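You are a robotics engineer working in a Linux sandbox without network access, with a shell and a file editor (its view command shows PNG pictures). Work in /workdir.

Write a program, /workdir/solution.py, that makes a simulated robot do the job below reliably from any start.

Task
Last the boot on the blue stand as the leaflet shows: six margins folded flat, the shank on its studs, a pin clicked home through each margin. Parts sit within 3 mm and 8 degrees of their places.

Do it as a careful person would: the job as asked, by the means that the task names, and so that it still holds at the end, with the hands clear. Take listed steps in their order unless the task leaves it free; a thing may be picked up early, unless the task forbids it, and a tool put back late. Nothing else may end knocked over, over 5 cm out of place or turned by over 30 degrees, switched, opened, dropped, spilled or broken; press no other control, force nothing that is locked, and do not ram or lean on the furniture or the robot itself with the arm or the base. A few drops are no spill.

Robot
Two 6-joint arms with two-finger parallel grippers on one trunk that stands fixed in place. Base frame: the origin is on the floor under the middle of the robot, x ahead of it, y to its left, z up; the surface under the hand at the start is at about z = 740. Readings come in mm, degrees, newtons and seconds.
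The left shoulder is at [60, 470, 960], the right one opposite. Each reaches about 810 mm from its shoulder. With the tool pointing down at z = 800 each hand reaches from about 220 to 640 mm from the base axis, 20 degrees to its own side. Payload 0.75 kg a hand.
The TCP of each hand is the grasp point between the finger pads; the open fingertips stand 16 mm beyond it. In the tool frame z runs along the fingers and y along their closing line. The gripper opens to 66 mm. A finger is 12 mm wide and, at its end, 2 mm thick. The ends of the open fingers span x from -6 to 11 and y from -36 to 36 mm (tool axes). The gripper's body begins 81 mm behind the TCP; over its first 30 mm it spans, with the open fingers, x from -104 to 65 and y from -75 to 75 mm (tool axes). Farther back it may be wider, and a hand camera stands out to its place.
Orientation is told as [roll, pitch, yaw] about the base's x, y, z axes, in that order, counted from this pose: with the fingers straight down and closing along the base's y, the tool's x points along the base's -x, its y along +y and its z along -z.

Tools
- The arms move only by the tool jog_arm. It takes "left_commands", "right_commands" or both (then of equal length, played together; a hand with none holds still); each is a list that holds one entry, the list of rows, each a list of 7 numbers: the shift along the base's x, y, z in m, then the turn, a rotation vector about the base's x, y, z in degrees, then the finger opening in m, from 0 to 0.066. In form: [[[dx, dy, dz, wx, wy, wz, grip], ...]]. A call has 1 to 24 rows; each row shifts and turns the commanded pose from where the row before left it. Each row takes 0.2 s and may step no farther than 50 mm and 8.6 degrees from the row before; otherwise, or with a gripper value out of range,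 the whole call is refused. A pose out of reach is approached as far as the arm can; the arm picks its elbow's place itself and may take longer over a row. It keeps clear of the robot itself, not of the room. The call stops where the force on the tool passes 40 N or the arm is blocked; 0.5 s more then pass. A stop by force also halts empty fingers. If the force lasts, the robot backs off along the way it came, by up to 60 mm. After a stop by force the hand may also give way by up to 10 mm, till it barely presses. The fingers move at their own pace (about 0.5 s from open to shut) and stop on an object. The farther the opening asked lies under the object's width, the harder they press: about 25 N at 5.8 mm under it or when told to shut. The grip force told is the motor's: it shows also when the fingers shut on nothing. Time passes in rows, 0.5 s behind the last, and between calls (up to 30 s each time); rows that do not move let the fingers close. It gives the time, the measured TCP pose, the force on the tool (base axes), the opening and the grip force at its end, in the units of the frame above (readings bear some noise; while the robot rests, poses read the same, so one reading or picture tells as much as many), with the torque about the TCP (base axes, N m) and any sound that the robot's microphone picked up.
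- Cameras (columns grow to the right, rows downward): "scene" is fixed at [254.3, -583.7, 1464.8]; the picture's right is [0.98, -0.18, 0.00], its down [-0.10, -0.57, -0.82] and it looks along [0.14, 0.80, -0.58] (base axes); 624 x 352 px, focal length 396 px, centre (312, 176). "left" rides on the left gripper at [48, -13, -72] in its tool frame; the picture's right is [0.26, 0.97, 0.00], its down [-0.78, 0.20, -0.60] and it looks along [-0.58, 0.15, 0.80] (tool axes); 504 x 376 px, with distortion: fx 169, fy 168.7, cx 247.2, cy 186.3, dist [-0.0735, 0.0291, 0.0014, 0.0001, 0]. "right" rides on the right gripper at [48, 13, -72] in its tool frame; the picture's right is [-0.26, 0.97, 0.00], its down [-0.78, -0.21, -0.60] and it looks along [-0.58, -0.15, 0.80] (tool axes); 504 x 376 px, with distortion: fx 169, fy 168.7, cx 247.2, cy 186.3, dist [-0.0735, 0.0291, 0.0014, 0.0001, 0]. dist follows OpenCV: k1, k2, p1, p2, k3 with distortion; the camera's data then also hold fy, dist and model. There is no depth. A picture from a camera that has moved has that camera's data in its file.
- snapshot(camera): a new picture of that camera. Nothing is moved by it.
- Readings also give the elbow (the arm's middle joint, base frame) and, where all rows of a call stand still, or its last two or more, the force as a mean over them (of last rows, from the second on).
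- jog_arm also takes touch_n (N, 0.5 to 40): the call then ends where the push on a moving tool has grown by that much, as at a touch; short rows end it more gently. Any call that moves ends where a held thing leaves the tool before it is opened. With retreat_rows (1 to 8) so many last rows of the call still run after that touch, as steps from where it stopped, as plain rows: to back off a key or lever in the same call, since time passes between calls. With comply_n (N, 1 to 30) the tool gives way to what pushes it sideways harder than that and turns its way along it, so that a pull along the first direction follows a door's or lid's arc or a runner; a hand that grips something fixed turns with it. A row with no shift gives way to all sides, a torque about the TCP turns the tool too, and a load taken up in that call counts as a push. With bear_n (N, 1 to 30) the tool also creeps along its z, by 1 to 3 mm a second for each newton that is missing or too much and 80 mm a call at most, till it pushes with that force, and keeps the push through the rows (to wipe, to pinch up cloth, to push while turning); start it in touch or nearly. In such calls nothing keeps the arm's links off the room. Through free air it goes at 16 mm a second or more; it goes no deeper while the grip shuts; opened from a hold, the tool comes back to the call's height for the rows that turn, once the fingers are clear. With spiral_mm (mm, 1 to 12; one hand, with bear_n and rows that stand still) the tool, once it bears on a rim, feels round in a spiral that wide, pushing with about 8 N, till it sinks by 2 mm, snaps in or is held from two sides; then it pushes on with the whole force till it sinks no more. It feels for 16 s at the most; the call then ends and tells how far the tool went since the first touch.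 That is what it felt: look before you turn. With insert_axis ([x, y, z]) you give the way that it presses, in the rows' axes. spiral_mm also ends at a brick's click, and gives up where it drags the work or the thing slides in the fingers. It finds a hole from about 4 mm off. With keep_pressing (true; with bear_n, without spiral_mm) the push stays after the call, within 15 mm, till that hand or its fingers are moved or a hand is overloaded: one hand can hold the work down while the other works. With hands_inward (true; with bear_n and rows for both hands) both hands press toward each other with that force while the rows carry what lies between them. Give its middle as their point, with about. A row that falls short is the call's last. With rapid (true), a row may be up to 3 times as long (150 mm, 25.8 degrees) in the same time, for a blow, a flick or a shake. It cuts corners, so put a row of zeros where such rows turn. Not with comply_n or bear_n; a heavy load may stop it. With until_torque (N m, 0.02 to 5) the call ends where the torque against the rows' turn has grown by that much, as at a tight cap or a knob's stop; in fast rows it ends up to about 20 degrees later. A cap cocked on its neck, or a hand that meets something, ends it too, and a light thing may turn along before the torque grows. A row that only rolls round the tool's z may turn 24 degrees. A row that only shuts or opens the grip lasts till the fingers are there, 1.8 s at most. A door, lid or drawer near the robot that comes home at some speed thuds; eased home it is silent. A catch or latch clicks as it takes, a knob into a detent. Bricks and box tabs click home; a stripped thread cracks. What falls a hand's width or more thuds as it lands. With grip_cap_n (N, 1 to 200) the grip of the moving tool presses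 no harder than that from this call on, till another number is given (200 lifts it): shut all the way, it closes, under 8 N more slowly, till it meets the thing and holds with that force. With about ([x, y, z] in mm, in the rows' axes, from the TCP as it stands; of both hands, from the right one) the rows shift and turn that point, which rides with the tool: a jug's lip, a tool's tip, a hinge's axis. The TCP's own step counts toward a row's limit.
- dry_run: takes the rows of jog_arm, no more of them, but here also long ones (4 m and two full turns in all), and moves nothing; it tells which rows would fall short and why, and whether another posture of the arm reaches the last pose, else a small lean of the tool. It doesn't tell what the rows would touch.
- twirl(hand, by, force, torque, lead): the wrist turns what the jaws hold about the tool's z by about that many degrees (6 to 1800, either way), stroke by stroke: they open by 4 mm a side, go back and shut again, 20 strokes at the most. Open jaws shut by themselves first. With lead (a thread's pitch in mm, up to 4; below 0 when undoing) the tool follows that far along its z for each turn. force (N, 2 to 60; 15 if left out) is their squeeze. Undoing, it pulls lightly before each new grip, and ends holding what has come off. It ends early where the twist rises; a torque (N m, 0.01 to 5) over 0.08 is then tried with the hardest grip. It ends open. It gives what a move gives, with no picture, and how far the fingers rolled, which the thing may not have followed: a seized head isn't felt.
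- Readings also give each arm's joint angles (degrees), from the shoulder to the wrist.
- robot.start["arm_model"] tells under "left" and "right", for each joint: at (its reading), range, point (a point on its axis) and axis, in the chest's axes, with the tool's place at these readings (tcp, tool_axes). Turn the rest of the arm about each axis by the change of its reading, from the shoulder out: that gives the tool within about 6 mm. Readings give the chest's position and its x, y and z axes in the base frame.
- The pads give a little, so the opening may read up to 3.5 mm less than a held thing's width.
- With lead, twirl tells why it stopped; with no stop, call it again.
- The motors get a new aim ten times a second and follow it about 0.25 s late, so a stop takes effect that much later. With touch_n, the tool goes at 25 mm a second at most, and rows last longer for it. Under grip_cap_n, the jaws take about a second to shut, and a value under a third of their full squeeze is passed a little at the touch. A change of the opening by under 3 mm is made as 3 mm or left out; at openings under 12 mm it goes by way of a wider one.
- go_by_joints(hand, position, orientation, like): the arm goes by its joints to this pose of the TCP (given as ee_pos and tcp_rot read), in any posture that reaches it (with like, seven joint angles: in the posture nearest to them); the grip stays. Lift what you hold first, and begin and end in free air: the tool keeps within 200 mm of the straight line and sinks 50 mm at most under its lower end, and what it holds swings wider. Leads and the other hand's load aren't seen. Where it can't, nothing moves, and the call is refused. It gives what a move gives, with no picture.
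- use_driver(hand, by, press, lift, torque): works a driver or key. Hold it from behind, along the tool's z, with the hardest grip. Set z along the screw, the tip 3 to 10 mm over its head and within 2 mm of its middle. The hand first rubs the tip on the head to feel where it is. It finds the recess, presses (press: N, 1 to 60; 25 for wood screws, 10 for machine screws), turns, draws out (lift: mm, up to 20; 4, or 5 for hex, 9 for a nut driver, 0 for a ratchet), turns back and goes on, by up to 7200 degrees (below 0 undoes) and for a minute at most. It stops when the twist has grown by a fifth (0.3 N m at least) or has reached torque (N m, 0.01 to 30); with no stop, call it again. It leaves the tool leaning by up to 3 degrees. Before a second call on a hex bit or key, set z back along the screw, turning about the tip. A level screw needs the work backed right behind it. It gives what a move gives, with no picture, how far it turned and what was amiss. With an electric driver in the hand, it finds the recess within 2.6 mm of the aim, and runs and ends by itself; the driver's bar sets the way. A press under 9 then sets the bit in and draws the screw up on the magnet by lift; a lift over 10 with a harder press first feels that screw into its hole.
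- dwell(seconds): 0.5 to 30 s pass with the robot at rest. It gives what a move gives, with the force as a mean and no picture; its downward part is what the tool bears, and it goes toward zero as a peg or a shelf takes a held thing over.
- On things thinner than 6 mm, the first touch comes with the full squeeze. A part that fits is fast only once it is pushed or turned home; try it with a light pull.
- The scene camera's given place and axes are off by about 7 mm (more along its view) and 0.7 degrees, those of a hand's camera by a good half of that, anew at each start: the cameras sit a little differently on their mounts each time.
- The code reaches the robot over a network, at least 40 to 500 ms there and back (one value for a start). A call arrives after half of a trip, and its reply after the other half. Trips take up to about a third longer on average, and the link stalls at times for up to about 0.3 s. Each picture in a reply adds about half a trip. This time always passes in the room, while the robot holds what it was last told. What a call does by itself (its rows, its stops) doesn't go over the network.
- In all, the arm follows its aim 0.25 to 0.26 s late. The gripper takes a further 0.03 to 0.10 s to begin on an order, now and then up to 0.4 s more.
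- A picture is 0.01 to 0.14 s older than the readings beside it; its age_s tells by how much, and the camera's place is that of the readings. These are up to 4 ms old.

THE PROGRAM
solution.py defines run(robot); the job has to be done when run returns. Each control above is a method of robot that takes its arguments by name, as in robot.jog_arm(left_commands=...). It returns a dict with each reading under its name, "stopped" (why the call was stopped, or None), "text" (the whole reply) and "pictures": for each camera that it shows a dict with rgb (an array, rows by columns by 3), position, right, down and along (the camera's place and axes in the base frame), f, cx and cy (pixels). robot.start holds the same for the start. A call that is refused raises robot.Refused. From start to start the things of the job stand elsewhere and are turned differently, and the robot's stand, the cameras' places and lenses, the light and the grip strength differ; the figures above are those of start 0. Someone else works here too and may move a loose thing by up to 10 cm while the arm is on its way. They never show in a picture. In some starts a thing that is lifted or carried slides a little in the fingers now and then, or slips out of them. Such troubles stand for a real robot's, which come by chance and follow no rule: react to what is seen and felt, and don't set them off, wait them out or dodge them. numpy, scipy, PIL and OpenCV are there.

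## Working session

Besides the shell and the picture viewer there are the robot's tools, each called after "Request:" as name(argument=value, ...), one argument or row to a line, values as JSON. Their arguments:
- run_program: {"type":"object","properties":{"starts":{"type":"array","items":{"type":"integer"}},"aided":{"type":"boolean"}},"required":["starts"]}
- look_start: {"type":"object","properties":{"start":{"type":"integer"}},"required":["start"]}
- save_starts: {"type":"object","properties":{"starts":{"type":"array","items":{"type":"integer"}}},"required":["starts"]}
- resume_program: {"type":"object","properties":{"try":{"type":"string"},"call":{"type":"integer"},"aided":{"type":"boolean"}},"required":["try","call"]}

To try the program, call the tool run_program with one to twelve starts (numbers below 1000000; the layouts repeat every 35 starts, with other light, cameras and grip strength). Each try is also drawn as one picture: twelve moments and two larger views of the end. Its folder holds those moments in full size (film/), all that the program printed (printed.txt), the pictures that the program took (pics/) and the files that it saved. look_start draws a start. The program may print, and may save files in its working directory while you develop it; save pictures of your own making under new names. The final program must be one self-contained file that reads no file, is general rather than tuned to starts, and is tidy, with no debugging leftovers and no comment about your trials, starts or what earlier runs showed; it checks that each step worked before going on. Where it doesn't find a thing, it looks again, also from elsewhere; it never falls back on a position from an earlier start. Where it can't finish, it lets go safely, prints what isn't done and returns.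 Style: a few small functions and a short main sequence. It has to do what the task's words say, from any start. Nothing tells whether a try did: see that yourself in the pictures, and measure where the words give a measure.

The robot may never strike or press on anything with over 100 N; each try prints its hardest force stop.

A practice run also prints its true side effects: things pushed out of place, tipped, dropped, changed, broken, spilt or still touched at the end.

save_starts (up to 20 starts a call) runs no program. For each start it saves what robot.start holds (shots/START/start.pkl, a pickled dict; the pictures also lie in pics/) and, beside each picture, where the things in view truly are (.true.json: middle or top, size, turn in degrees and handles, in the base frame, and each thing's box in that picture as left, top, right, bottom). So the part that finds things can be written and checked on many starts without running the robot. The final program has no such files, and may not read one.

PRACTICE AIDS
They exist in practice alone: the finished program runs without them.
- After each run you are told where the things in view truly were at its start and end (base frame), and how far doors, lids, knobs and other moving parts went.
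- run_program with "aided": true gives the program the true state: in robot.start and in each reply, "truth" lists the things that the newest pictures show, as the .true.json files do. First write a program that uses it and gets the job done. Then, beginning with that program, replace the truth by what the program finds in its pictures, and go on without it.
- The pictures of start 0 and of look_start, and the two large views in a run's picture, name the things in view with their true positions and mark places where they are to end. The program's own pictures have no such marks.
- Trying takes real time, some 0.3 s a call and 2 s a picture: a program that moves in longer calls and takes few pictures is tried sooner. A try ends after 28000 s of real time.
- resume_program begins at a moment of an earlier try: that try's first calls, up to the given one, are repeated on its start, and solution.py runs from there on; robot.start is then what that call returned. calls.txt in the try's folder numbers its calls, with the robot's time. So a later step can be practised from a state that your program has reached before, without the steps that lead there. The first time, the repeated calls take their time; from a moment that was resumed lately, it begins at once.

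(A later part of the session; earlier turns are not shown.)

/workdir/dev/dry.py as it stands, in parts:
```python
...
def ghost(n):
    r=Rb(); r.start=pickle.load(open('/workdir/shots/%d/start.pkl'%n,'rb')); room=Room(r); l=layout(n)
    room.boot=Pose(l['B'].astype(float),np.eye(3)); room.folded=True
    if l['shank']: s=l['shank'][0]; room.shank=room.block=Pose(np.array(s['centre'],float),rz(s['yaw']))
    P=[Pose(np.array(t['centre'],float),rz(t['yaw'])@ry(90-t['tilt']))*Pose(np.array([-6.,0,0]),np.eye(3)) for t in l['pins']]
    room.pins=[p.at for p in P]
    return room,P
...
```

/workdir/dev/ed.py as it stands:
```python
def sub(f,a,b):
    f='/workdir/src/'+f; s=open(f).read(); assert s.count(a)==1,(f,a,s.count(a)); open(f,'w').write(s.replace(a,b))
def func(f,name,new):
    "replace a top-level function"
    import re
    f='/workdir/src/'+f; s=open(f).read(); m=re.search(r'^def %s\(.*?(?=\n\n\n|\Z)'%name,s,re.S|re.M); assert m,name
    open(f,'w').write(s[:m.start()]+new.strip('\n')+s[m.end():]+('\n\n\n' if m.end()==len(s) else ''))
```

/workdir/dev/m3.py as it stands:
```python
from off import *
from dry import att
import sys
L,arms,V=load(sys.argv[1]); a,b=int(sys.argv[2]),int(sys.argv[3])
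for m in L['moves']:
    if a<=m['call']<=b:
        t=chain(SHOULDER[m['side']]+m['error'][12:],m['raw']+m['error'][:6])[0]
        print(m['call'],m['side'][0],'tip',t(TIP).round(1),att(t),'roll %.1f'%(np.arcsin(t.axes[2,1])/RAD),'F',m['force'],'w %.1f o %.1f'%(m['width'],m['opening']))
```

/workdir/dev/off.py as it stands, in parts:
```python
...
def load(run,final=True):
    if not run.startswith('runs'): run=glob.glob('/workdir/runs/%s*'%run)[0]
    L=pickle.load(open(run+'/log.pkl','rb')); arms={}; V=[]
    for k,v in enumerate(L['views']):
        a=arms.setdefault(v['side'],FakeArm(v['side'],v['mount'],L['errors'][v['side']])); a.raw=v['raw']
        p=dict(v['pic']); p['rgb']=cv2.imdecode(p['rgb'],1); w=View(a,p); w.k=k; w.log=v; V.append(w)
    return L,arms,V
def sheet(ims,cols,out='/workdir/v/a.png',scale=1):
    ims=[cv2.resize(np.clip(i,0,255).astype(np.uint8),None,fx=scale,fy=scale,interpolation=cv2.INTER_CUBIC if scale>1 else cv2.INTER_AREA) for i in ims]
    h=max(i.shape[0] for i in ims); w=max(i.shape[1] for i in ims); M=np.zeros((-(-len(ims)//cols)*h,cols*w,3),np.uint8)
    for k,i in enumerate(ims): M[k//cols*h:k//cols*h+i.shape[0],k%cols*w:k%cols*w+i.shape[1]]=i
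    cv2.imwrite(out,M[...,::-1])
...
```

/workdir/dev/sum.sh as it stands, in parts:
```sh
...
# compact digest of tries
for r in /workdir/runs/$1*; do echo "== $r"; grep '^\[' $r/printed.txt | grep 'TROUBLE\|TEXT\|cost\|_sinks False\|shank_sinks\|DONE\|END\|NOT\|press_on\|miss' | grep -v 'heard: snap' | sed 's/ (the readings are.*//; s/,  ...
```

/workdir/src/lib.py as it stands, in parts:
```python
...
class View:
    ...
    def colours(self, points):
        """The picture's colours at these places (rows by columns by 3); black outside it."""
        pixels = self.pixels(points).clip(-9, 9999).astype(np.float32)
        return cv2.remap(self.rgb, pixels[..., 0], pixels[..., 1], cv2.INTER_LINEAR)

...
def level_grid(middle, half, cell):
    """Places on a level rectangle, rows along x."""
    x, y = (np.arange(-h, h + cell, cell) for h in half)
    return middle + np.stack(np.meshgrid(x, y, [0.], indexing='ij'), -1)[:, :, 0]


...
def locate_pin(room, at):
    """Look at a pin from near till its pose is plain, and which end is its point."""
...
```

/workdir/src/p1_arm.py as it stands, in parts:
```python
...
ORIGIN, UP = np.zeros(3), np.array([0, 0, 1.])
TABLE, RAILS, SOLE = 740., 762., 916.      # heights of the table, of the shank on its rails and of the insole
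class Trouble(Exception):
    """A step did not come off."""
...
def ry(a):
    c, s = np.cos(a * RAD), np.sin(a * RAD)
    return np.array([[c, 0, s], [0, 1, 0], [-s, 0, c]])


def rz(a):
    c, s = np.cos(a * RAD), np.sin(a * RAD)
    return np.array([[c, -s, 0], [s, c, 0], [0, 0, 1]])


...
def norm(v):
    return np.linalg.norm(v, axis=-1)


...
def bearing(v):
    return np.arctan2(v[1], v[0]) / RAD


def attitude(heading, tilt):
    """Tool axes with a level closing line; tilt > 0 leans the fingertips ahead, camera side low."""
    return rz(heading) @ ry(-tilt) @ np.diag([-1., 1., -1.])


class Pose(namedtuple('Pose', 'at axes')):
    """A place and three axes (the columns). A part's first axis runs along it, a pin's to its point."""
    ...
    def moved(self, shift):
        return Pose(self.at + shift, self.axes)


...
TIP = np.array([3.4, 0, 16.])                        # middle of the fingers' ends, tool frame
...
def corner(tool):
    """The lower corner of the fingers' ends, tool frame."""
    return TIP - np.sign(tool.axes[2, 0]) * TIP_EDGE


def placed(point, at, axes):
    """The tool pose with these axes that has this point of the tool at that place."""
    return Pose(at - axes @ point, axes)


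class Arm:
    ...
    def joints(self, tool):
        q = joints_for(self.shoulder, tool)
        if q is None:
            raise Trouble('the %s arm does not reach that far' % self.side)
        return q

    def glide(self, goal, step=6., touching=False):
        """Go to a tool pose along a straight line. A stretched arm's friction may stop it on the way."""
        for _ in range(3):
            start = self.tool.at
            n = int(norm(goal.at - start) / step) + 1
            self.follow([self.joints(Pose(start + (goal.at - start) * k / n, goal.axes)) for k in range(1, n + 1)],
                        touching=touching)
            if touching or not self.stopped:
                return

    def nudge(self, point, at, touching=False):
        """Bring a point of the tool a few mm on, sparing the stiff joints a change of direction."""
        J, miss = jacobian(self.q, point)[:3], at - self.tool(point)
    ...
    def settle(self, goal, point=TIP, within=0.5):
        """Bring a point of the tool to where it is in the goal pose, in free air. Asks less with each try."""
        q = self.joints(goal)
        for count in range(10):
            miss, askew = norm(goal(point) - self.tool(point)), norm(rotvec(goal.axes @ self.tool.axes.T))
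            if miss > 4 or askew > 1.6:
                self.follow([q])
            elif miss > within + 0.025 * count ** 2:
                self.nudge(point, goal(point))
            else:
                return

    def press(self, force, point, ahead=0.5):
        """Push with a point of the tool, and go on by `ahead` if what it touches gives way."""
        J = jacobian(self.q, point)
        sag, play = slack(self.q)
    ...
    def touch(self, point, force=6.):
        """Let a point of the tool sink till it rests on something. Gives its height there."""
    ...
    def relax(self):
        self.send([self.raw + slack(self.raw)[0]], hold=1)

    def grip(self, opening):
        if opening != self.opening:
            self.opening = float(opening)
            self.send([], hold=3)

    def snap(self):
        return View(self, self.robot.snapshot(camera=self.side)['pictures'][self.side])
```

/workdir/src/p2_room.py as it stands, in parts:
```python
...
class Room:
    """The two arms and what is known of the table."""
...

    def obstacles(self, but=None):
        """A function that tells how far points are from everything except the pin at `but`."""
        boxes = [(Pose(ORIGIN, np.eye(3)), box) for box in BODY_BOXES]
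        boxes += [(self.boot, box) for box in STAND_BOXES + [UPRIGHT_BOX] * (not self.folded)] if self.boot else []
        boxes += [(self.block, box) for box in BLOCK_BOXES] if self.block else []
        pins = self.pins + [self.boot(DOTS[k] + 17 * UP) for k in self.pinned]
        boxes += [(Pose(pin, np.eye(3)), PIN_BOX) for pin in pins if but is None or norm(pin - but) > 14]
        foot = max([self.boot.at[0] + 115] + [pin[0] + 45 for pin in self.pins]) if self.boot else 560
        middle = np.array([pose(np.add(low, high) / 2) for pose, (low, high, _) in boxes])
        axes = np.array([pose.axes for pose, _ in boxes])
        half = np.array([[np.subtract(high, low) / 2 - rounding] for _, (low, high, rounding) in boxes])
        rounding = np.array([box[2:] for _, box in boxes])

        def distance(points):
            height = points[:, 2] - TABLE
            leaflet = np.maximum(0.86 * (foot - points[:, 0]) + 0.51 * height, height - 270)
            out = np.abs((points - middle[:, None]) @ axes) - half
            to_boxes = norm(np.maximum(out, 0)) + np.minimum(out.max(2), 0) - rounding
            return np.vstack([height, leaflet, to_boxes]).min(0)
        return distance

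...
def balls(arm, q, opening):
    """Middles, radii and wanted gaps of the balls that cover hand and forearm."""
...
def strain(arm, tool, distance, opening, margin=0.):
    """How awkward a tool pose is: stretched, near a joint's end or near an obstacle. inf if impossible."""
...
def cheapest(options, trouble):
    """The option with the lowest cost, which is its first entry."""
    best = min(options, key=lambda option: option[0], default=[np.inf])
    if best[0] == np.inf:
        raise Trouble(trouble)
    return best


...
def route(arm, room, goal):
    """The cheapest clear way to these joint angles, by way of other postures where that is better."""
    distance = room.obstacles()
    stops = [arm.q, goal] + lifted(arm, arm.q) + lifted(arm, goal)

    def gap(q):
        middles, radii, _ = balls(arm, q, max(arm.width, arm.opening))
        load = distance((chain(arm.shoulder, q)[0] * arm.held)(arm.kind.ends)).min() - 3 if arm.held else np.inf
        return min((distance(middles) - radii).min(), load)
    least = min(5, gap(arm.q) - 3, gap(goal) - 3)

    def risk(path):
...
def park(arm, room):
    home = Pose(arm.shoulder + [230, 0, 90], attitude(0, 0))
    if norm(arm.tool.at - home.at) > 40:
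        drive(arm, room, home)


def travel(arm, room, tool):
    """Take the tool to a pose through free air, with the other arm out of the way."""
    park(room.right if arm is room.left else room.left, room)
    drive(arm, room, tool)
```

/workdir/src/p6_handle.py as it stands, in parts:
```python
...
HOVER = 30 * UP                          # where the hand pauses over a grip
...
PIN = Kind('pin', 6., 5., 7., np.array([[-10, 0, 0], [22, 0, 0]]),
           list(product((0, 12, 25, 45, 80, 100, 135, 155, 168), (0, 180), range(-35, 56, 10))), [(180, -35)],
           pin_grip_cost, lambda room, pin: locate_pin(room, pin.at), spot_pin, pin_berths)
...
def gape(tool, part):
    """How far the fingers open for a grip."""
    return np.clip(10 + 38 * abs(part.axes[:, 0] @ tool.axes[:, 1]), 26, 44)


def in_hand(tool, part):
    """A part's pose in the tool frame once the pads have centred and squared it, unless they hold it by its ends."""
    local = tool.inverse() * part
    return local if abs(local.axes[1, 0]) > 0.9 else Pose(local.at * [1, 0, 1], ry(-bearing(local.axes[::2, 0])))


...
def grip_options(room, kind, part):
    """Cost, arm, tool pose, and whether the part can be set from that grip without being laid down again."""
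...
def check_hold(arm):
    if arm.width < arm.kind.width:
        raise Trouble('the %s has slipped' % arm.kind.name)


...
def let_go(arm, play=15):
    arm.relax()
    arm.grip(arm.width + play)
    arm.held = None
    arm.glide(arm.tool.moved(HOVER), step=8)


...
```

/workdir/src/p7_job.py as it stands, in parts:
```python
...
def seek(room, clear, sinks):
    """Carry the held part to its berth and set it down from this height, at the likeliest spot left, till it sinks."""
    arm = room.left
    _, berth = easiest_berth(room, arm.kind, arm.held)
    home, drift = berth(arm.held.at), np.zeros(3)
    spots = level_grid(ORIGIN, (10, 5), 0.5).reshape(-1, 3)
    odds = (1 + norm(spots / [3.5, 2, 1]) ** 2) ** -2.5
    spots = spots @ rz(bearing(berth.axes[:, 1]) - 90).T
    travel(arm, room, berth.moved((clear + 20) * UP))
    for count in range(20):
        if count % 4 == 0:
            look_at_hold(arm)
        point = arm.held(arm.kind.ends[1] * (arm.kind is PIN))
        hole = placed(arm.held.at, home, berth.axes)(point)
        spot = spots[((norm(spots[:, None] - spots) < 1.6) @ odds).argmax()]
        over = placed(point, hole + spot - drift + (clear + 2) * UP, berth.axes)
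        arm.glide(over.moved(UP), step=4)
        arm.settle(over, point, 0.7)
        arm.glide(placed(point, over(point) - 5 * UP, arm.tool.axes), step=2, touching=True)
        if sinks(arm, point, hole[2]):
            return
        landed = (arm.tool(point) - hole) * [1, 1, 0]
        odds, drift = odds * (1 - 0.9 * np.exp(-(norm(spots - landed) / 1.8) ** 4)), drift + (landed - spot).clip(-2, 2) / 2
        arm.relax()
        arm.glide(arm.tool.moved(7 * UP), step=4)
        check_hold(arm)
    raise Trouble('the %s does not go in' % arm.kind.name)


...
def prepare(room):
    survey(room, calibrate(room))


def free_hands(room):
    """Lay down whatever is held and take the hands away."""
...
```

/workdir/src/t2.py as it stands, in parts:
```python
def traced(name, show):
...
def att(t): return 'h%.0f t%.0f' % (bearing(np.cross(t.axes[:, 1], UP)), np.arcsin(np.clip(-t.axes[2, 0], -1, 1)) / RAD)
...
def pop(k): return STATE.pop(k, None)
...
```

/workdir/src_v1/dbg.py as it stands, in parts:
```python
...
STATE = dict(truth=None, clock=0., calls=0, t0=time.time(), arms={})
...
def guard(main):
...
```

```bash
cd /workdir/dev && cp -r ../src ../src_v2 && cat > e1.py <<'EOF'
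from ed import *
sub('p2_room.py','''    def obstacles(self, but=None):
        """A function that tells how far points are from everything except the pin at `but`."""
''','''    def other(self, arm):
        return self.right if arm is self.left else self.left

    def obstacles(self, but=None, arm=None):
        """A function that tells how far points are from all things except the pin at `but`, and from this arm."""
''')
sub('p2_room.py','''        foot = max(''','''        if arm:
            middles, radii, wanted = balls(arm, arm.q, arm.width)
            boxes += [(Pose(at, np.eye(3)), ([-r] * 3, [r] * 3, r)) for at, r in zip(middles, radii + wanted)]
        foot = max(''')
sub('p2_room.py','''    distance = room.obstacles()
    stops =''','''    distance = room.obstacles(arm=room.other(arm))
    stops =''')
sub('p2_room.py','park(room.right if arm is room.left else room.left, room)','park(room.other(arm), room)')
sub('p1_arm.py','''            if touching or not self.stopped:
                return

''','''            if touching or not self.stopped:
                return
        raise Trouble('the %s hand is held up' % self.side)

''')
sub('p1_arm.py','''        q = self.joints(goal)
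        for count in range(10):''','''        q, stops = self.joints(goal), 0
        for count in range(10):''')
sub('p1_arm.py','''                self.nudge(point, goal(point))
            else:
                return
''','''                self.nudge(point, goal(point))
            else:
                return
            stops += bool(self.stopped)
            if stops > 1:
                raise Trouble('the %s hand is held up' % self.side)
''')
sub('p1_arm.py','''    def grip(self, opening):''','''    def rise(self, height=30):
        """Ease off and go straight up."""
        self.relax()
        self.glide(self.tool.moved(height * UP), step=min(12, height / 2))

    def grip(self, opening):''')
func('p6_handle.py','take','''
def hold_block(arm, room, pin):
    """Press the block down with the shut fingers, near a pin that the other hand is to pull out of it."""
    distance = room.obstacles(arm=room.other(arm))
    spots = [at for at in room.block(level_grid(np.array([0, -84, -2]), (40, 20), 10.)).reshape(-1, 3) if 25 < norm(at - pin) < 65]
    tools = [placed(TIP, at + 4 * UP, attitude(*hold)) for at in spots for hold in product(range(-100, 101, 20), range(15, 66, 10))]
    _, tool = cheapest(((strain(arm, tool, distance, 0) + strain(arm, tool.moved(HOVER), distance, 0) + norm(tool(TIP) - pin) / 10, tool)
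                        for tool in tools), 'the %s hand does not reach the block' % arm.side)
    arm.opening = 0.
    drive(arm, room, tool.moved(HOVER))
    arm.glide(tool.moved(3 * UP))
    if abs(arm.touch(corner(tool)) - RAILS + 2) > 5:
        raise Trouble('the block is not where it was')
    arm.press(-18 * UP, corner(tool))


def take(arm, room, kind, part, tool):
    """Pick a part up after a last look at it; off the rails the fingertips feel for its height. False for a poor grip."""
    room.mishaps.append(tool)
    arm.opening, stuck = gape(tool, part), part.axes[2, 0] < -0.8
    travel(arm, room, tool.moved(HOVER))
    seen = kind.spot(arm.snap(), part, rz(bearing(part.axes[:, 0])))
    tool, tip = tool.moved(seen.at - part.at), corner(tool)
    arm.glide(tool.moved(10 * UP))
    arm.settle(tool.moved(10 * UP))
    arm.glide(tool.moved(UP), step=3, touching=True)
    if abs(seen.at[2] - RAILS) > 6 and abs(seen.axes[2, 0]) < 0.1:
        seen = Pose(np.r_[seen.at[:2], arm.touch(tip) + kind.rest], seen.axes)
        arm.press(-2 * UP, tip, ahead=0.)
    else:
        arm.settle(tool, within=0.6)
    if stuck:
        hold_block(room.other(arm), room, seen.at)
    if arm.tool(tip)[2] < tool(tip)[2] + 3.5:
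        arm.grip(0)
    sound = arm.opening == 0 and arm.width >= kind.width
    if sound:
        arm.kind, arm.held = kind, in_hand(arm.tool, seen)
        room.pins = [pin for pin in room.pins if norm(pin - part.at) > 14]
    else:
        arm.grip(gape(tool, part))
    arm.glide(arm.tool.moved(HOVER), step=3 if stuck else 8)
    if stuck:
        room.other(arm).rise()
    if sound:
        check_hold(arm)
        room.mishaps.pop()
    return sound
''')
sub('p7_job.py','''    arm.relax()
    arm.glide(arm.tool.moved(36 * UP), step=12)
''','''    arm.rise(36)
''')
sub('p7_job.py','''        arm.relax()
        arm.glide(arm.tool.moved(7 * UP), step=4)
''','''        arm.rise(7)
''')
sub('p7_job.py','''    arm.relax()
    arm.glide(arm.tool.moved(30 * UP), step=12)
''','''    arm.rise()
''')
sub('p7_job.py','''        arm.settle(over, point, 0.7)
''','''        arm.settle(over, point, 0.7)
        if norm(arm.tool(point) - over(point)) > 5:
            raise Trouble('the %s is held up over its place' % arm.kind.name)
''')
EOF
python e1.py && cd .. && cat > src/t3.py <<'EOF'
traced('hold_block', lambda r, arm, room, pin: '%s %s at %s F %s' % (arm.side, att(arm.tool), arm.tool(TIP).round(1), STATE['force']))
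def main(robot):
    room = Room(robot); prepare(room)
    at = max(room.pins, key=lambda p: p[2])
    part = locate_pin(room, at)
    c, arm, tool, ready = cheapest(grip_options(room, PIN, part), 'none')
    take(arm, room, PIN, part, tool)
    arm.snap(); room.other(arm).snap()
    free_hands(room)
run = guard(main)
EOF
./mk.sh src/t2.py src/t3.py && cd dev && cat > r3.py <<'EOF'
from dry import *
for n in (29,17):
    room,P=ghost(n); p=max(P,key=lambda p:p.at[2]); room.block=room.block if bearing(room.block.axes[:,0])<0 else room.block
    p=Pose(p.at*[1,1,0]+[0,0,770],ry(90))
    c,arm,tool,ready=cheapest(grip_options(room,PIN,p),'none'); print(n,arm.side,att(tool),c,ready)
    arm.raw=arm.joints(tool); arm.width=26
    h=room.other(arm); h.raw=h.joints(Pose(h.shoulder+[230,0,90],attitude(0,0)))
    def drive(a,room,tool):
        print('helper',att(tool),tool(TIP).round(), len(route(a,room,a.joints(tool)))); raise Trouble('x')
    lib.drive=drive; t=time.time()
    try: lib.hold_block(h,room,p.at)
    except Trouble as e: print(e,time.time()-t)
EOF
timeout 300 python r3.py
```

```text
29 left h0 t35 0.2612345679012345 True
helper h100 t55 [379.  40. 794.] 23
x 0.684098482131958
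17 left h-15 t45 0.5377777777777777 True
helper h100 t55 [479. -20. 794.] 22
x 0.779104471206665
```

Request:
run_program(
  starts=[64],
  aided=true,
)

```text
start 64: the program ran to its end; ended at 226 s after 103 calls; force stops 2, the hardest at 40 N; side effects: none; picture: runs/023_start64/film.png
truly, at the start (base frame, mm): steel shank middle [443.0, 80.0, 762.0], turned -90.0 degrees; red lasting pin middle [423.0, 4.0, 746.0], turned 140.0 degrees; red lasting pin middle [281.0, 90.0, 746.0], turned 82.0 degrees; red lasting pin middle [535.0, -8.0, 746.0], turned 118.0 degrees; red lasting pin middle [340.0, 50.0, 764.0], turned 38.0 degrees; red lasting pin middle [527.0, 159.0, 746.0], turned -1.0 degrees; red lasting pin middle [291.0, 146.0, 746.0], turned 63.0 degrees; near heel margin middle [384.0, 377.0, 926.0], turned to 77.1 degrees (shut 0.0, open 80.0); near waist margin middle [380.0, 324.0, 926.0], turned to 75.9 degrees (shut 0.0, open 80.0); far heel margin middle [442.0, 377.0, 926.0], turned to 74.5 degrees (shut 0.0, open 80.0); far waist margin middle [446.0, 324.0, 926.0], turned to 74.1 degrees (shut 0.0, open 80.0); near ball margin middle [374.0, 271.0, 926.0], turned to 77.9 degrees (shut 0.0, open 80.0); far ball margin middle [450.0, 271.0, 926.0], turned to 76.6 degrees (shut 0.0, open 80.0); press bar middle [288.0, -445.0, 746.0], turned -90.0 degrees; brass wing nut middle [528.0, -385.0, 750.0], turned -110.0 degrees; orange heel lift middle [320.0, -630.0, 744.0], turned -83.0 degrees
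truly, at the end (base frame, mm): steel shank middle [393.0, -118.0, 742.0], turned -160.0 degrees; red lasting pin middle [549.0, 177.0, 746.0], turned -116.0 degrees; red lasting pin middle [281.0, 90.0, 746.0], turned 82.0 degrees; red lasting pin middle [535.0, -8.0, 746.0], turned 118.0 degrees; red lasting pin middle [347.0, 31.0, 766.0], turned -82.0 degrees; red lasting pin middle [528.0, 197.0, 746.0], turned -91.0 degrees; red lasting pin middle [291.0, 146.0, 746.0], turned 63.0 degrees; near heel margin middle [384.0, 377.0, 926.0], turned to 77.1 degrees (shut 0.0, open 80.0); near waist margin middle [380.0, 324.0, 926.0], turned to 75.9 degrees (shut 0.0, open 80.0); far heel margin middle [442.0, 377.0, 926.0], turned to 74.5 degrees (shut 0.0, open 80.0); far waist margin middle [446.0, 324.0, 926.0], turned to 74.1 degrees (shut 0.0, open 80.0); near ball margin middle [374.0, 271.0, 926.0], turned to 77.9 degrees (shut 0.0, open 80.0); far ball margin middle [450.0, 271.0, 926.0], turned to 76.6 degrees (shut 0.0, open 80.0); press bar middle [288.0, -445.0, 746.0], turned -90.0 degrees; orange heel lift middle [320.0, -630.0, 744.0], turned -83.0 degrees; brown heel lift middle [319.0, -260.0, 744.0], turned -100.0 degrees
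truly, parts that move: near heel margin turns from 0 (shut) to 80 (open) degrees: 77.1 at the start, 77.1 to 77.1 on the way, 77.1 at the end; near waist margin turns from 0 (shut) to 80 (open) degrees: 75.9 at the start, 75.9 to 75.9 on the way, 75.9 at the end; far heel margin turns from 0 (shut) to 80 (open) degrees: 74.5 at the start, 74.5 to 74.5 on the way, 74.5 at the end; far waist margin turns from 0 (shut) to 80 (open) degrees: 74.1 at the start, 74.1 to 74.1 on the way, 74.1 at the end; near ball margin turns from 0 (shut) to 80 (open) degrees: 77.9 at the start, 77.9 to 77.9 on the way, 77.9 at the end; far ball margin turns from 0 (shut) to 80 (open) degrees: 76.6 at the start, 76.6 to 76.6 on the way, 76.6 at the end
pose is now the measured one']
[85 187s] take right h107 t55 w10.7 held [ 2.3  0.  13.3] a35 TRUE [340.0, 50.0, 764.0] y38.0 t1
[89 191s] TEXT ['stopped in row 6 (left hand): the force on the tool passed its limit at 40 N (the readings are from after the stop) (hand on the other arm); the commanded pose is now the measured one']
[91 194s] TEXT ['stopped in row 2 (right hand): the held thing left the tool; the commanded pose is now the measured one']
[98 213s]   touch right [764.8]
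[101 218s] lay_down right h161 t-35 [401.2 -42.1 746. ] y-19 e0
[103 225s] END real 144 s, cpu 13 s, 32 pictures
```

```bash
cd /workdir && grep '^\[' runs/023_start64/printed.txt | cut -c1-220; cd dev; python m3.py 023_start64 66 95
```

```text
[56 113s] calibrate [-1.43  0.19 -0.22  3.26 -0.81 -5.03 -0.99 -4.73 -7.41  0.23  0.28  0.01 -0.16  1.63 -0.71] [-0.05 -0.08  0.33 -0.7   0.49 -2.27 -2.31  0.74  1.49 -0.02  0.19  0.02  2.27  2.1   1.74] boot [415.4 326.
[56 113s]   best_shank 10 0.98 [442.9  80.7 762. ] y-93 e0
[56 113s]   best_shank 10 0.64 [446.7  87.9 742. ] y-87 e0
[56 113s]   best_shank 10 0.49 [419.9 354.6 921. ] y-87 e0
[56 113s] survey v26 shank [442.9  80.7 762. ] y-93 e0 pins [[537.0, -12.0, 747.0], [341.0, 52.0, 770.0], [290.0, 144.0, 747.0], [428.0, 2.0, 747.0], [524.0, 161.0, 747.0], [281.0, 87.0, 747.0]]
[63 142s] locate_pin v28 [340.8  51.7 770.4] y-178 e-90 shaft [0.0, 0.0, 0.0, 0.0] TRUE [340.0, 50.0, 764.0] y38.0 t1
[68 156s] spot_pin v29 by [ 0.   0.5 -0.5] 
[79 175s]   touch left [760.0, 760.1]
[80 176s] hold_block left h-20 t45 at [339.4  76.4 763.4] F [-2.5, 9.4, 22.2]
[82 181s] TEXT ['stopped in row 11 (right hand): the force on the tool passed its limit at 40 N (the readings are from after the stop); the commanded pose is now the measured one']
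[85 187s] take right h107 t55 w10.7 held [ 2.3  0.  13.3] a35 TRUE [340.0, 50.0, 764.0] y38.0 t1
[89 191s] TEXT ['stopped in row 6 (left hand): the force on the tool passed its limit at 40 N (the readings are from after the stop) (hand on the other arm); the commanded pose is now the measured one']
[91 194s] TEXT ['stopped in row 2 (right hand): the held thing left the tool; the commanded pose is now the measured one']
[98 213s]   touch right [764.8]
[101 218s] lay_down right h161 t-35 [401.2 -42.1 746. ] y-19 e0
[103 225s] END real 144 s, cpu 13 s, 32 pictures
66 r tip [340.6  51.6 798.9] h108 t55 roll 0.7 F [ -8.5 -11.9   6.5] w 26.0 o 26.0
67 r tip [340.8  52.5 798.4] h108 t55 roll 0.6 F [ -8.5 -10.5   6.2] w 26.0 o 26.0
69 r tip [340.2  52.8 779.5] h107 t55 roll 0.1 F [ -8.3 -11.9   6.8] w 26.0 o 26.0
70 r tip [340.4  53.1 779.6] h107 t55 roll 0.1 F [ -8.7 -11.    7.3] w 26.0 o 26.0
71 r tip [340.2  53.9 779.6] h107 t55 roll -0.1 F [-2.9 -4.5  4.8] w 26.0 o 26.0
72 r tip [339.5  53.6 770.2] h107 t55 roll 0.0 F [ -8.6 -11.2   7.5] w 26.0 o 26.0
73 r tip [339.6  53.8 770. ] h107 t55 roll 0.0 F [ -8.  -10.8   6.9] w 26.0 o 26.0
74 r tip [339.7  53.7 769.9] h108 t55 roll -0.1 F [-10.4 -11.3   7.2] w 26.0 o 26.0
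75 l tip [335.3  81.3 807. ] h-20 t46 roll 0.4 F [-6.4 11.6  6.1] w 0.0 o 0.0
76 l tip [337.9  76.8 793.8] h-20 t45 roll 0.1 F [-6.3 11.5  6. ] w 0.0 o 0.0
77 l tip [338.6  76.4 767. ] h-20 t45 roll 0.1 F [-6.9 10.9  7.5] w 0.0 o 0.0
78 l tip [338.4  77.6 763.5] h-20 t45 roll 0.2 F [-4.5  9.5 11.7] w 0.0 o 0.0
79 l tip [339.1  76.3 763.6] h-20 t45 roll -0.2 F [-2.9  4.3 13.7] w 0.0 o 0.0
80 l tip [339.4  76.4 763.4] h-20 t45 roll -0.4 F [-2.5  9.4 22.2] w 0.0 o 0.0
81 r tip [340.5  53.9 768. ] h108 t55 roll -0.3 F [-3.5 -6.8  5. ] w 10.4 o 0.0
82 r tip [332.1  48.3 768.6] h108 t53 roll 1.2 F [ 1.3  2.1 -0.7] w 10.7 o 0.0
83 r tip [333.3  48.1 773.1] h108 t53 roll 1.4 F [  2.3   5.5 -24. ] w 10.7 o 0.0
84 l tip [340.6  65.6 781.4] h-20 t48 roll -1.5 F [ 1.1  4.7 -5.1] w 0.0 o 0.0
85 l tip [346.3  66.2 814.5] h-20 t48 roll -1.9 F [  5.9  -5.4 -21.6] w 0.0 o 0.0
88 l tip [347.9  66.2 817.1] h-19 t48 roll -2.0 F [-1.2 14.  -9.7] w 0.0 o 0.0
89 l tip [350.2  68.1 821.6] h-19 t47 roll 0.1 F [-0.5 -4.  -0.3] w 0.0 o 0.0
90 l tip [346.7  62.3 851.1] h-20 t49 roll -2.5 F [ 2.  -1.3 -9.3] w 0.0 o 0.0
91 r tip [345.1  57.  814.7] h107 t56 roll -1.7 F [-4.3 -3.   0.8] w 0.0 o 0.0
92 r tip [345.4  56.  844.4] h107 t56 roll -1.5 F [  5.4   7.4 -10.6] w 0.0 o 0.0
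93 l tip [ 284.3  473.2 1022.8] h-1 t-1 roll 0.5 F [  1.6  -1.5 -10.3] w 0.0 o 0.0
94 l tip [ 284.3  472.9 1023.2] h-1 t-1 roll 0.4 F [ 3.  -2.1 -7.7] w 0.0 o 0.0
95 r tip [399.2 -46.4 797.6] h161 t-34 roll 0.4 F [0.1 1.2 4.9] w 0.0 o 0.0
```

View /workdir/runs/023_start64/film.png

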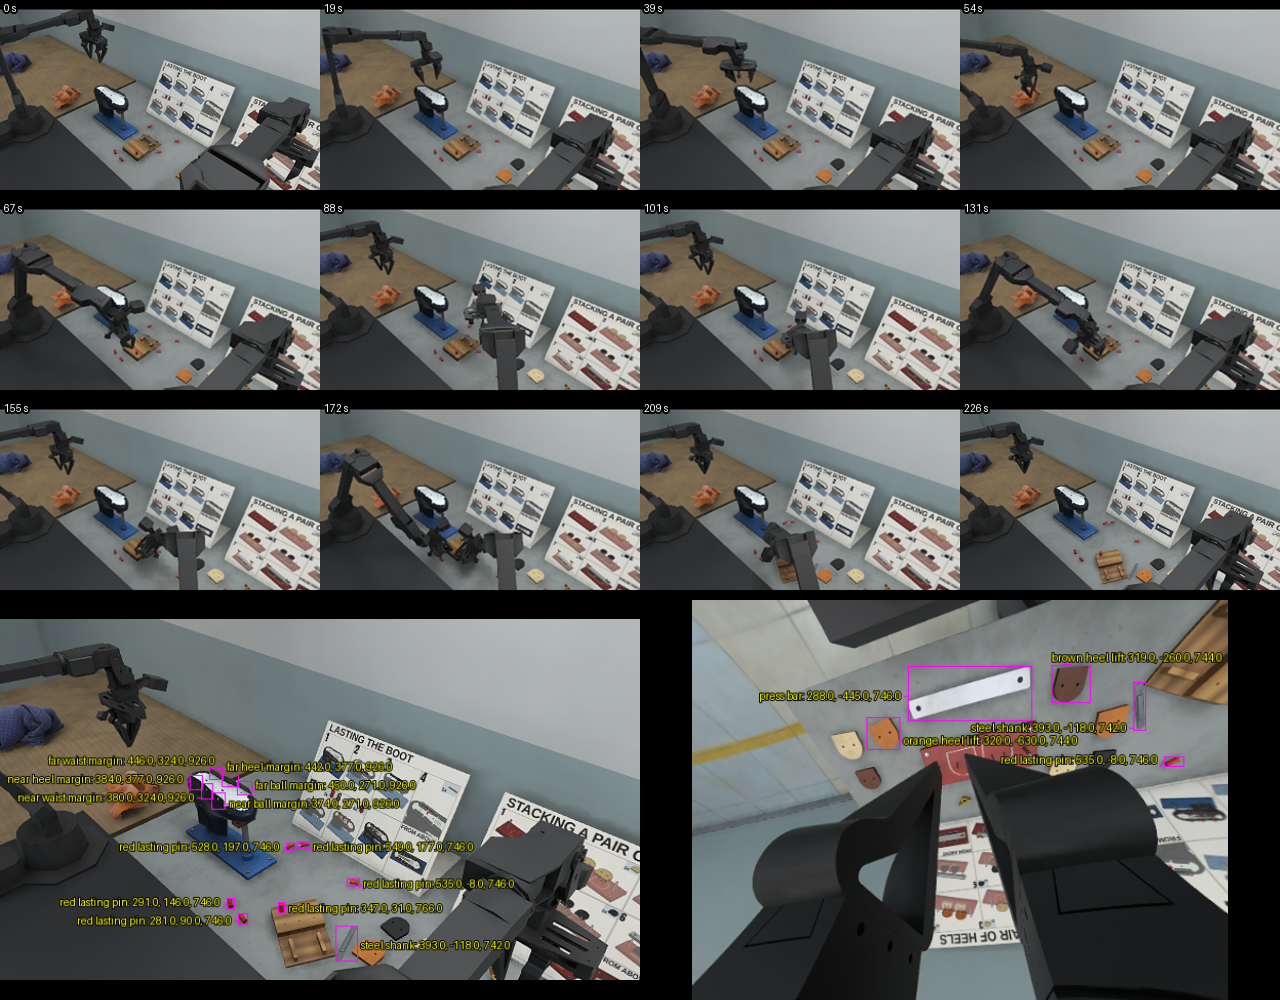

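```bash
cd /workdir/dev && cat > r4.py <<'EOF'
from off import *
ims=[]
for run,ks,c in (('022_start64',(45,46,47),(360,80)),('022_start64',(61,62,63),(390,20))):
    L,arms,V=load(run)
    for k in ks:
        g=level_grid(np.array([*c,760.]),(55,60),0.25); im=V[k].colours(g).astype(np.uint8).copy()
        p=[341,51.3] if c[0]==360 else [362.3,45.9]
        cv2.circle(im,(int((p[1]-c[1]+60)*4),int((p[0]-c[0]+55)*4)),5,(0,255,0),1)
        ims.append(im)
sheet(ims,3)
EOF
python r4.py; grep '^\[' ../runs/021_start87/printed.txt | grep -v 'heard: snap\|best_shank' | cut -c1-200 | sed -n 20,75p
```

```text
[177 366s] take NOT HELD left h78 t20
[183 387s] locate_shank v36 [395.6  99.6 741. ] y-101 e0 TRUE [398.0, 99.0, 742.0] y-102.0 t0
[183 387s] cheapest cost 17.2 (no hand gets a grip on the shank)
[185 391s] spot_shank v37 by [-0.  -0.5  0. ]
[188 396s]   touch left [739.8]
[191 401s] take left h79 t20 w11.9 held [ 3.2 -0.  15.8] a-20 TRUE [398.0, 99.0, 742.0] y-102.0 t0
[194 412s] spot_shank v38 by [ 0.5 -0.5 -0. ]
[205 428s]   touch left [918.9, 918.4, 918.4]
[205 428s] shank_sinks True 0.4 at [-0.   1.7]
[219 451s]   touch left [921.9, 921.9]
[222 455s] press_on 10:0.9
[228 469s] studs_show v39 True
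[233 482s] locate_pin v43 [353.4 186.4 746.1] y-88 e0 shaft [0.02, 0.05, 0.29, 0.38] TRUE [356.0, 180.0, 746.0] y-88.0 t90
[236 492s] spot_pin v44 by [-0.7  0.3  0. ] 
[246 505s]   touch left [740.5, 740.5]
[249 510s] take left h92 t-35 w10.6 held [ 3.8  0.  12.3] a35 TRUE [356.0, 180.0, 746.0] y-88.0 t90
[252 520s] spot_pin v45 by [-0.3 -0.5 -0. ] at [540.8 172.7 952.9] TRUE [543.0, 170.0, 953.0] y98.0 t0
[265 538s] pin_sinks True h-89 t55 from [1.2 0.2] to [-0.3  0.8] 6:4.7 9:3.6 12:2.9 15:-1.0 15:-1.0
[273 558s] locate_pin v47 [ 471.7 -123.1  745.9] y178 e0 shaft [0.03, 0.01, 0.16, 0.45] TRUE [467.0, -123.0, 746.0] y179.0 t90
[275 562s] spot_pin v48 by [-0.2 -0.3  0. ] 
[285 576s]   touch right [739.7, 739.7]
[288 580s] take right h-2 t15 w10.6 held [ 1.5  0.  11.7] a-15 TRUE [467.0, -123.0, 746.0] y179.0 t90
[292 590s]   touch right [741.2, 741.1]
[295 595s] lay_down right h80 t14 [361.4 -11.6 746. ] y-100 e0
[301 614s] locate_pin v50 [365.6 -11.6 745.4] y-101 e0 shaft [0.02, 0.0, 0.26, 0.28] TRUE [366.0, -18.0, 746.0] y-10.0 t90
[303 620s] spot_pin v51 by [-0.  -0.5  0. ] 
[313 634s]   touch left [740.1, 740.1]
[316 638s] take left h79 t-35 w10.6 held [ 3.   0.  12.1] a35 TRUE [366.0, -18.0, 746.0] y-10.0 t90
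[319 650s] spot_pin v52 by [-0.3 -0.3 -0. ] at [537.8 224.6 957.8] TRUE [540.0, 222.0, 958.0] y123.0 t1
[331 667s] pin_sinks True h-90 t55 from [-0.6 -0.5] to [-0.3 -0.2] 6:5.3 9:3.5 12:-1.0 12:-1.0
[340 693s] locate_pin v54 [488.5  10.5 769.8] y-2 e-89 shaft [0.0, 0.02, 0.0, 0.02] TRUE [491.0, 9.0, 764.0] y173.0 t0
[342 697s] spot_pin v55 by [-0.  -0.3 -0. ] 
[352 711s] take left h-17 t45 w10.9 held [ 3.  -0.  11.9] a46 TRUE [491.0, 9.0, 764.0] y173.0 t0
[353 717s] TEXT ['heard: thud, thud', 'stopped in row 24 (left hand): the held thing left the tool; the commanded pose is now the measured one']
[354 721s]   TROUBLE in set_pin the pin has slipped
[363 742s]   touch left [743.2, 743.2]
[366 746s] lay_down left h-160 t-37 [393.4  60.7 746. ] y20 e0
[395 813s] survey v68 shank [542.  -19.1 762. ] y-87 e0 pins [[495.0, -173.0, 746.0], [582.0, 124.0, 747.0], [603.0, 20.0, 750.0], [741.0, 157.0, 853.0]]
[400 827s] locate_pin v70 [ 494.4 -171.9  745.6] y-78 e0 shaft [0.01, 0.03, 0.13, 0.44] TRUE [496.0, -178.0, 746.0] y-78.0 t90
[402 829s] spot_pin v71 by [0. 0. 0.] 
[410 841s]   touch right [739.9, 739.9]
[413 845s] take right h102 t15 w10.6 held [ 2.4 -0.  11.8] a-15 TRUE [496.0, -178.0, 746.0] y-78.0 t90
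[417 854s]   touch right [741.2, 741.1]
[420 859s] lay_down right h80 t14 [363.  -12.1 746. ] y-100 e0
[426 877s] locate_pin v73 [364.  -11.2 745.8] y-100 e0 shaft [0.02, 0.0, 0.26, 0.24] TRUE [365.0, -18.0, 746.0] y-10.0 t90
[429 885s] spot_pin v74 by [-0.2 -0.3  0. ] 
[439 899s]   touch left [740.0, 740.1]
[442 903s] take left h80 t-35 w10.6 held [ 5.4 -0.  13.6] a35 TRUE [365.0, -18.0, 746.0] y-10.0 t90
[445 915s] spot_pin v75 by [-0.2 -1.   0. ] at [532.8 277.2 955.1] TRUE [536.0, 275.0, 955.0] y98.0 t1
[457 931s] pin_sinks True h-90 t55 from [-0.  1.] to [-0.1  1.1] 6:4.5 9:3.1 12:-1.0 12:-1.1
[460 936s] cheapest cost 14.9 (the left camera gets no view)
[464 950s] cheapest cost 23.6 (the left camera gets no view)
[466 952s] cheapest cost 33.0 (the left camera gets no view)
[468 956s]   TROUBLE in locate_pin a pin is not plain to see
[490 1005s] cheapest cost 13.6 (the left camera gets no view)
[502 1029s] survey v91 shank [542.  -19.1 762. ] y-87 e0 pins [[603.0, 21.0, 750.0], [583.0, 125.0, 747.0]]
```

View /workdir/v/a.png

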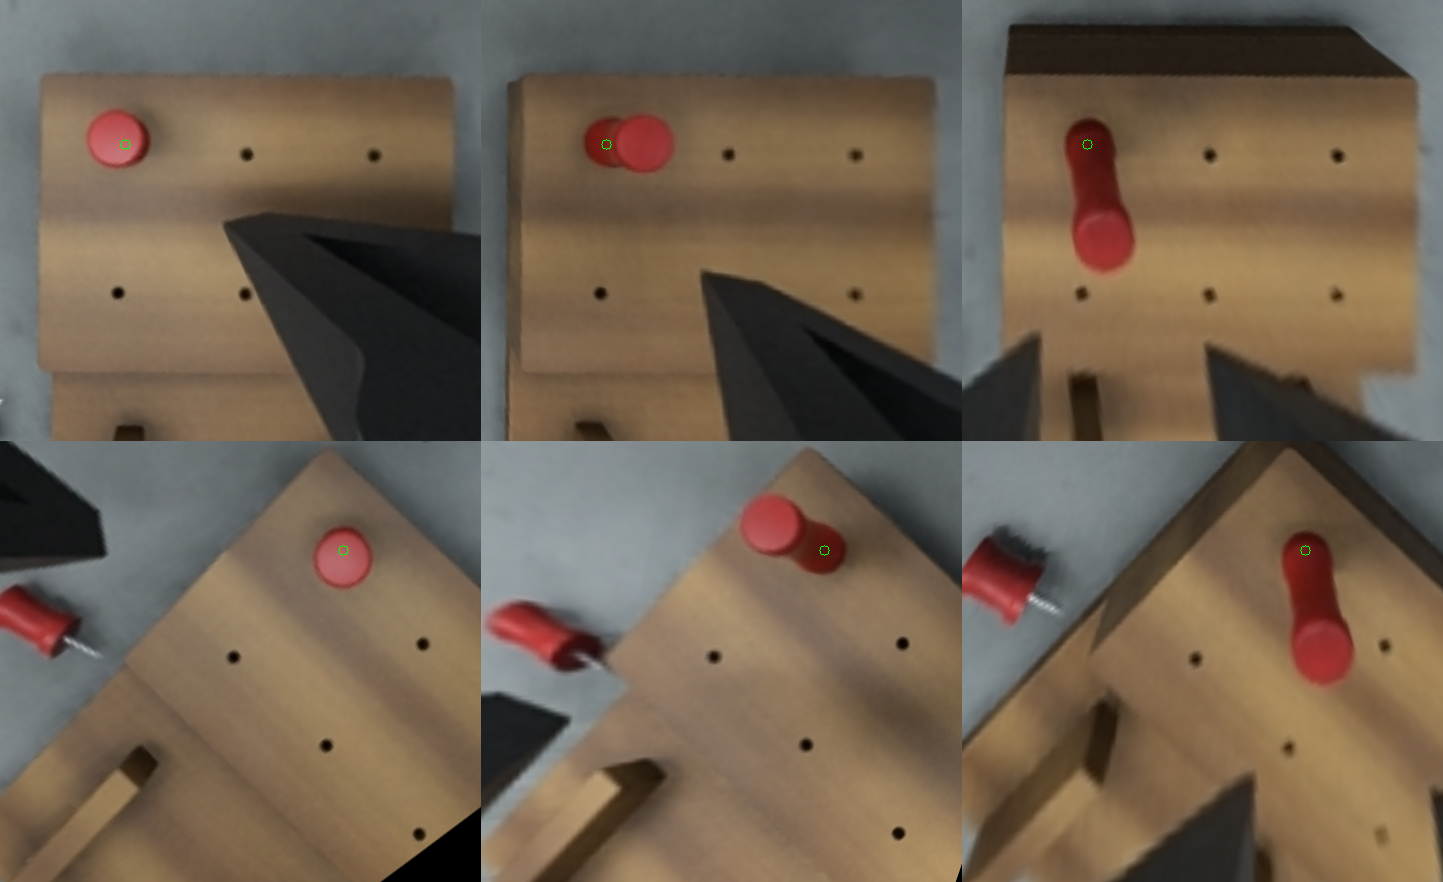

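```bash
cd /workdir && grep '^\[' runs/022_start64/printed.txt | grep -v 'heard: snap\|best_shank' | sed 's/ (the readings are.*//' | cut -c1-170 | sed -n 105,175p | grep -v 'passed its limit'
```

```text
[627 1051s] pin_sinks False h-87 t45 from [1.1 4.1] to [1.1 3.9] 6:30.4
[630 1053s] spot_pin v83 by [ 0.2  1.  -0. ] at [437.5 384.1 961.7] TRUE [433.0, 382.0, 963.0] y157.0 t27
[643 1071s] pin_sinks False h-87 t44 from [0.3 4.4] to [0.3 4.5] 6:29.2
[658 1091s] pin_sinks False h-87 t45 from [-0.5  2.8] to [-0.4  3.4] 6:29.5
[669 1105s] pin_sinks False h-90 t42 from [-13.    0.8] to [-12.4   2.5] 6:8.3 9:8.1 12:8.1
[678 1114s] pin_sinks False h-90 t41 from [-13.3  -1. ] to [-13.2  -0.9] 6:11.0
[681 1117s] spot_pin v84 by [-0.2  1.3  0. ] at [422.8 376.5 941.5] 
[687 1125s] pin_sinks False h-90 t42 from [-12.1  -0.4] to [-10.5   1. ] 6:8.9 9:8.4 12:8.4
[698 1137s] pin_sinks False h-90 t42 from [-10.7  -1.3] to [-10.3  -1. ] 6:8.7 9:8.6 12:8.6
[706 1147s] pin_sinks False h-91 t42 from [-10.5   0.1] to [-10.2   0.4] 6:8.4 9:8.3 12:8.2
[714 1156s] pin_sinks False h-90 t42 from [-8.8 -0.9] to [-9.7 -0.8] 6:8.4 9:8.2 12:8.2
[716 1159s]   TROUBLE in set_pin the pin does not go in
[727 1180s]   touch left [744.8, 744.2, 743.6, 743.6]
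[730 1184s] lay_down left h-100 t-38 [298.2 195.9 746. ] y80 e0
[759 1243s] survey v97 shank [442.7  80.2 762. ] y-93 e0 pins [[537.0, -13.0, 747.0], [298.0, 198.0, 748.0], [382.0, -39.0, 749.0], [524.0, 160.0, 747.0]]
[766 1264s] locate_pin v99 [298.9 198.  746.5] y81 e0 shaft [0.24, 0.4, 0.02, 0.01] 
[769 1271s] spot_pin v100 by [ 0.  -0.3  0. ] 
[773 1277s]   touch left [740.2, 740.1]
[776 1282s] take left h-99 t-35 w10.7 held [ 5.1 -0.  13.6] a35 
[779 1289s] spot_pin v101 by [0.2 0.5 0. ] at [436.7 376.4 954.5] 
[788 1301s] pin_sinks True h-90 t55 from [-0.3 -0.1] to [ 0.3 -0.6] 6:7.3 9:4.0 12:2.8 15:-0.4 15:-1.3
[798 1327s] locate_pin v103 [383.2 -40.5 745. ] y62 e0 shaft [0.25, 0.08, 0.0, 0.0] TRUE [386.0, -36.0, 746.0] y152.0 t90
[802 1340s] spot_pin v104 by [1.5 0.  0. ] 
[808 1348s]   touch right [741.7, 741.7]
[811 1352s] take right h62 t15 w10.7 held [ 4.8 -0.  11. ] a164 TRUE [386.0, -36.0, 746.0] y152.0 t90
[815 1362s]   touch right [743.2, 743.1]
[818 1366s] lay_down right h-20 t16 [394.9 -50.8 746. ] y-20 e0
[825 1387s]   TROUBLE in locate_pin a pin is not plain to see
[857 1456s] survey v119 shank [442.7  80.2 762. ] y-93 e0 pins [[444.0, -22.0, 747.0], [537.0, -13.0, 747.0], [524.0, 160.0, 746.0]]
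[864 1480s] locate_pin v121 [444.4 -23.1 746.1] y-8 e0 shaft [0.01, 0.06, 0.25, 0.15] 
[867 1489s] spot_pin v122 by [-0.3 -0.   0. ] 
[876 1499s]   touch left [740.7, 740.6]
[879 1504s] take left h160 t-35 w10.7 held [ 2.2 -0.  12.5] a36 TRUE [450.0, -25.0, 746.0] y-97.0 t90
[882 1513s] spot_pin v123 by [ 1.   0.3 -0. ] at [389.2 271.3 957.5] 
[894 1528s] pin_sinks True h-90 t54 from [0.2 0.3] to [-0.   0.6] 6:7.5 9:5.4 12:4.2 15:3.1 18:-0.5 18:-0.5
[902 1547s] locate_pin v125 [523.4 159.5 746.5] y-1 e0 shaft [0.17, 0.21, 0.0, 0.0] 
[905 1554s] spot_pin v126 by [-0.2  0.2  0. ] 
[914 1565s]   touch left [740.0, 739.9]
[917 1570s] take left h-1 t15 w10.7 held [ 1.6  0.  11.7] a165 
[922 1583s]   touch left [741.5, 741.2]
[925 1587s] lay_down left h80 t16 [296.6 196.5 746. ] y80 e0
[931 1606s] locate_pin v128 [298.6 196.  746.6] y80 e0 shaft [0.18, 0.31, 0.02, 0.01] 
[934 1613s] spot_pin v129 by [0. 0. 0.] 
[942 1623s]   touch left [740.7, 740.6]
[945 1628s] take left h-100 t-35 w10.7 held [ 4.1 -0.  12.3] a35 
[948 1635s] spot_pin v130 by [0. 0. 0.] at [391.5 324.5 955.4] 
[958 1648s] pin_sinks True h-90 t55 from [0.4 0.9] to [0.3 1.1] 6:7.3 9:4.4 12:2.2 15:-0.4 15:-0.5
[968 1676s] locate_pin v132 [537.5 -13.1 745.9] y117 e0 shaft [0.57, 0.72, 0.01, 0.0] TRUE [535.0, -8.0, 746.0] y118.0 t90
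[970 1682s] spot_pin v133 by [-0.   0.2  0. ] 
[974 1688s]   touch left [740.6, 740.5]
[977 1692s] take left h-63 t45 w10.5 held [ 3.4 -0.  12.9] a-45 TRUE [535.0, -8.0, 746.0] y118.0 t90
[984 1712s]   touch left [747.0, 743.8, 743.9]
[987 1716s] lay_down left h100 t45 [300.  228.8 746. ] y-80 e0
[994 1740s] locate_pin v135 [301.8 228.3 745.6] y-79 e0 shaft [0.01, 0.0, 0.35, 0.19] 
[997 1749s] spot_pin v136 by [ 0.5 -0.3  0. ] 
[1005 1759s]   touch left [740.3, 740.3]
[1008 1763s] take left h101 t-35 w10.7 held [ 2.9  0.  12.2] a35 
[1012 1777s] spot_pin v137 by [0.  0.3 0. ] at [396.8 378.8 955. ] 
[1022 1790s] pin_sinks True h-90 t55 from [0.4 0.1] to [0.6 0.4] 6:7.3 9:5.1 12:3.3 15:-0.5 15:-0.7
[1031 1808s] final [[24.5, -0.1, 12.0], [-23.6, -0.3, 12.1], [-19.9, 53.3, 12.9], [20.9, 53.0, 12.1], [27.1, -53.4, 12.8], [-29.1, -53.5, 12.2]]
[1036 1818s] DONE
[1036 1818s] END real 1303 s, cpu 44 s, 141 pictures
```

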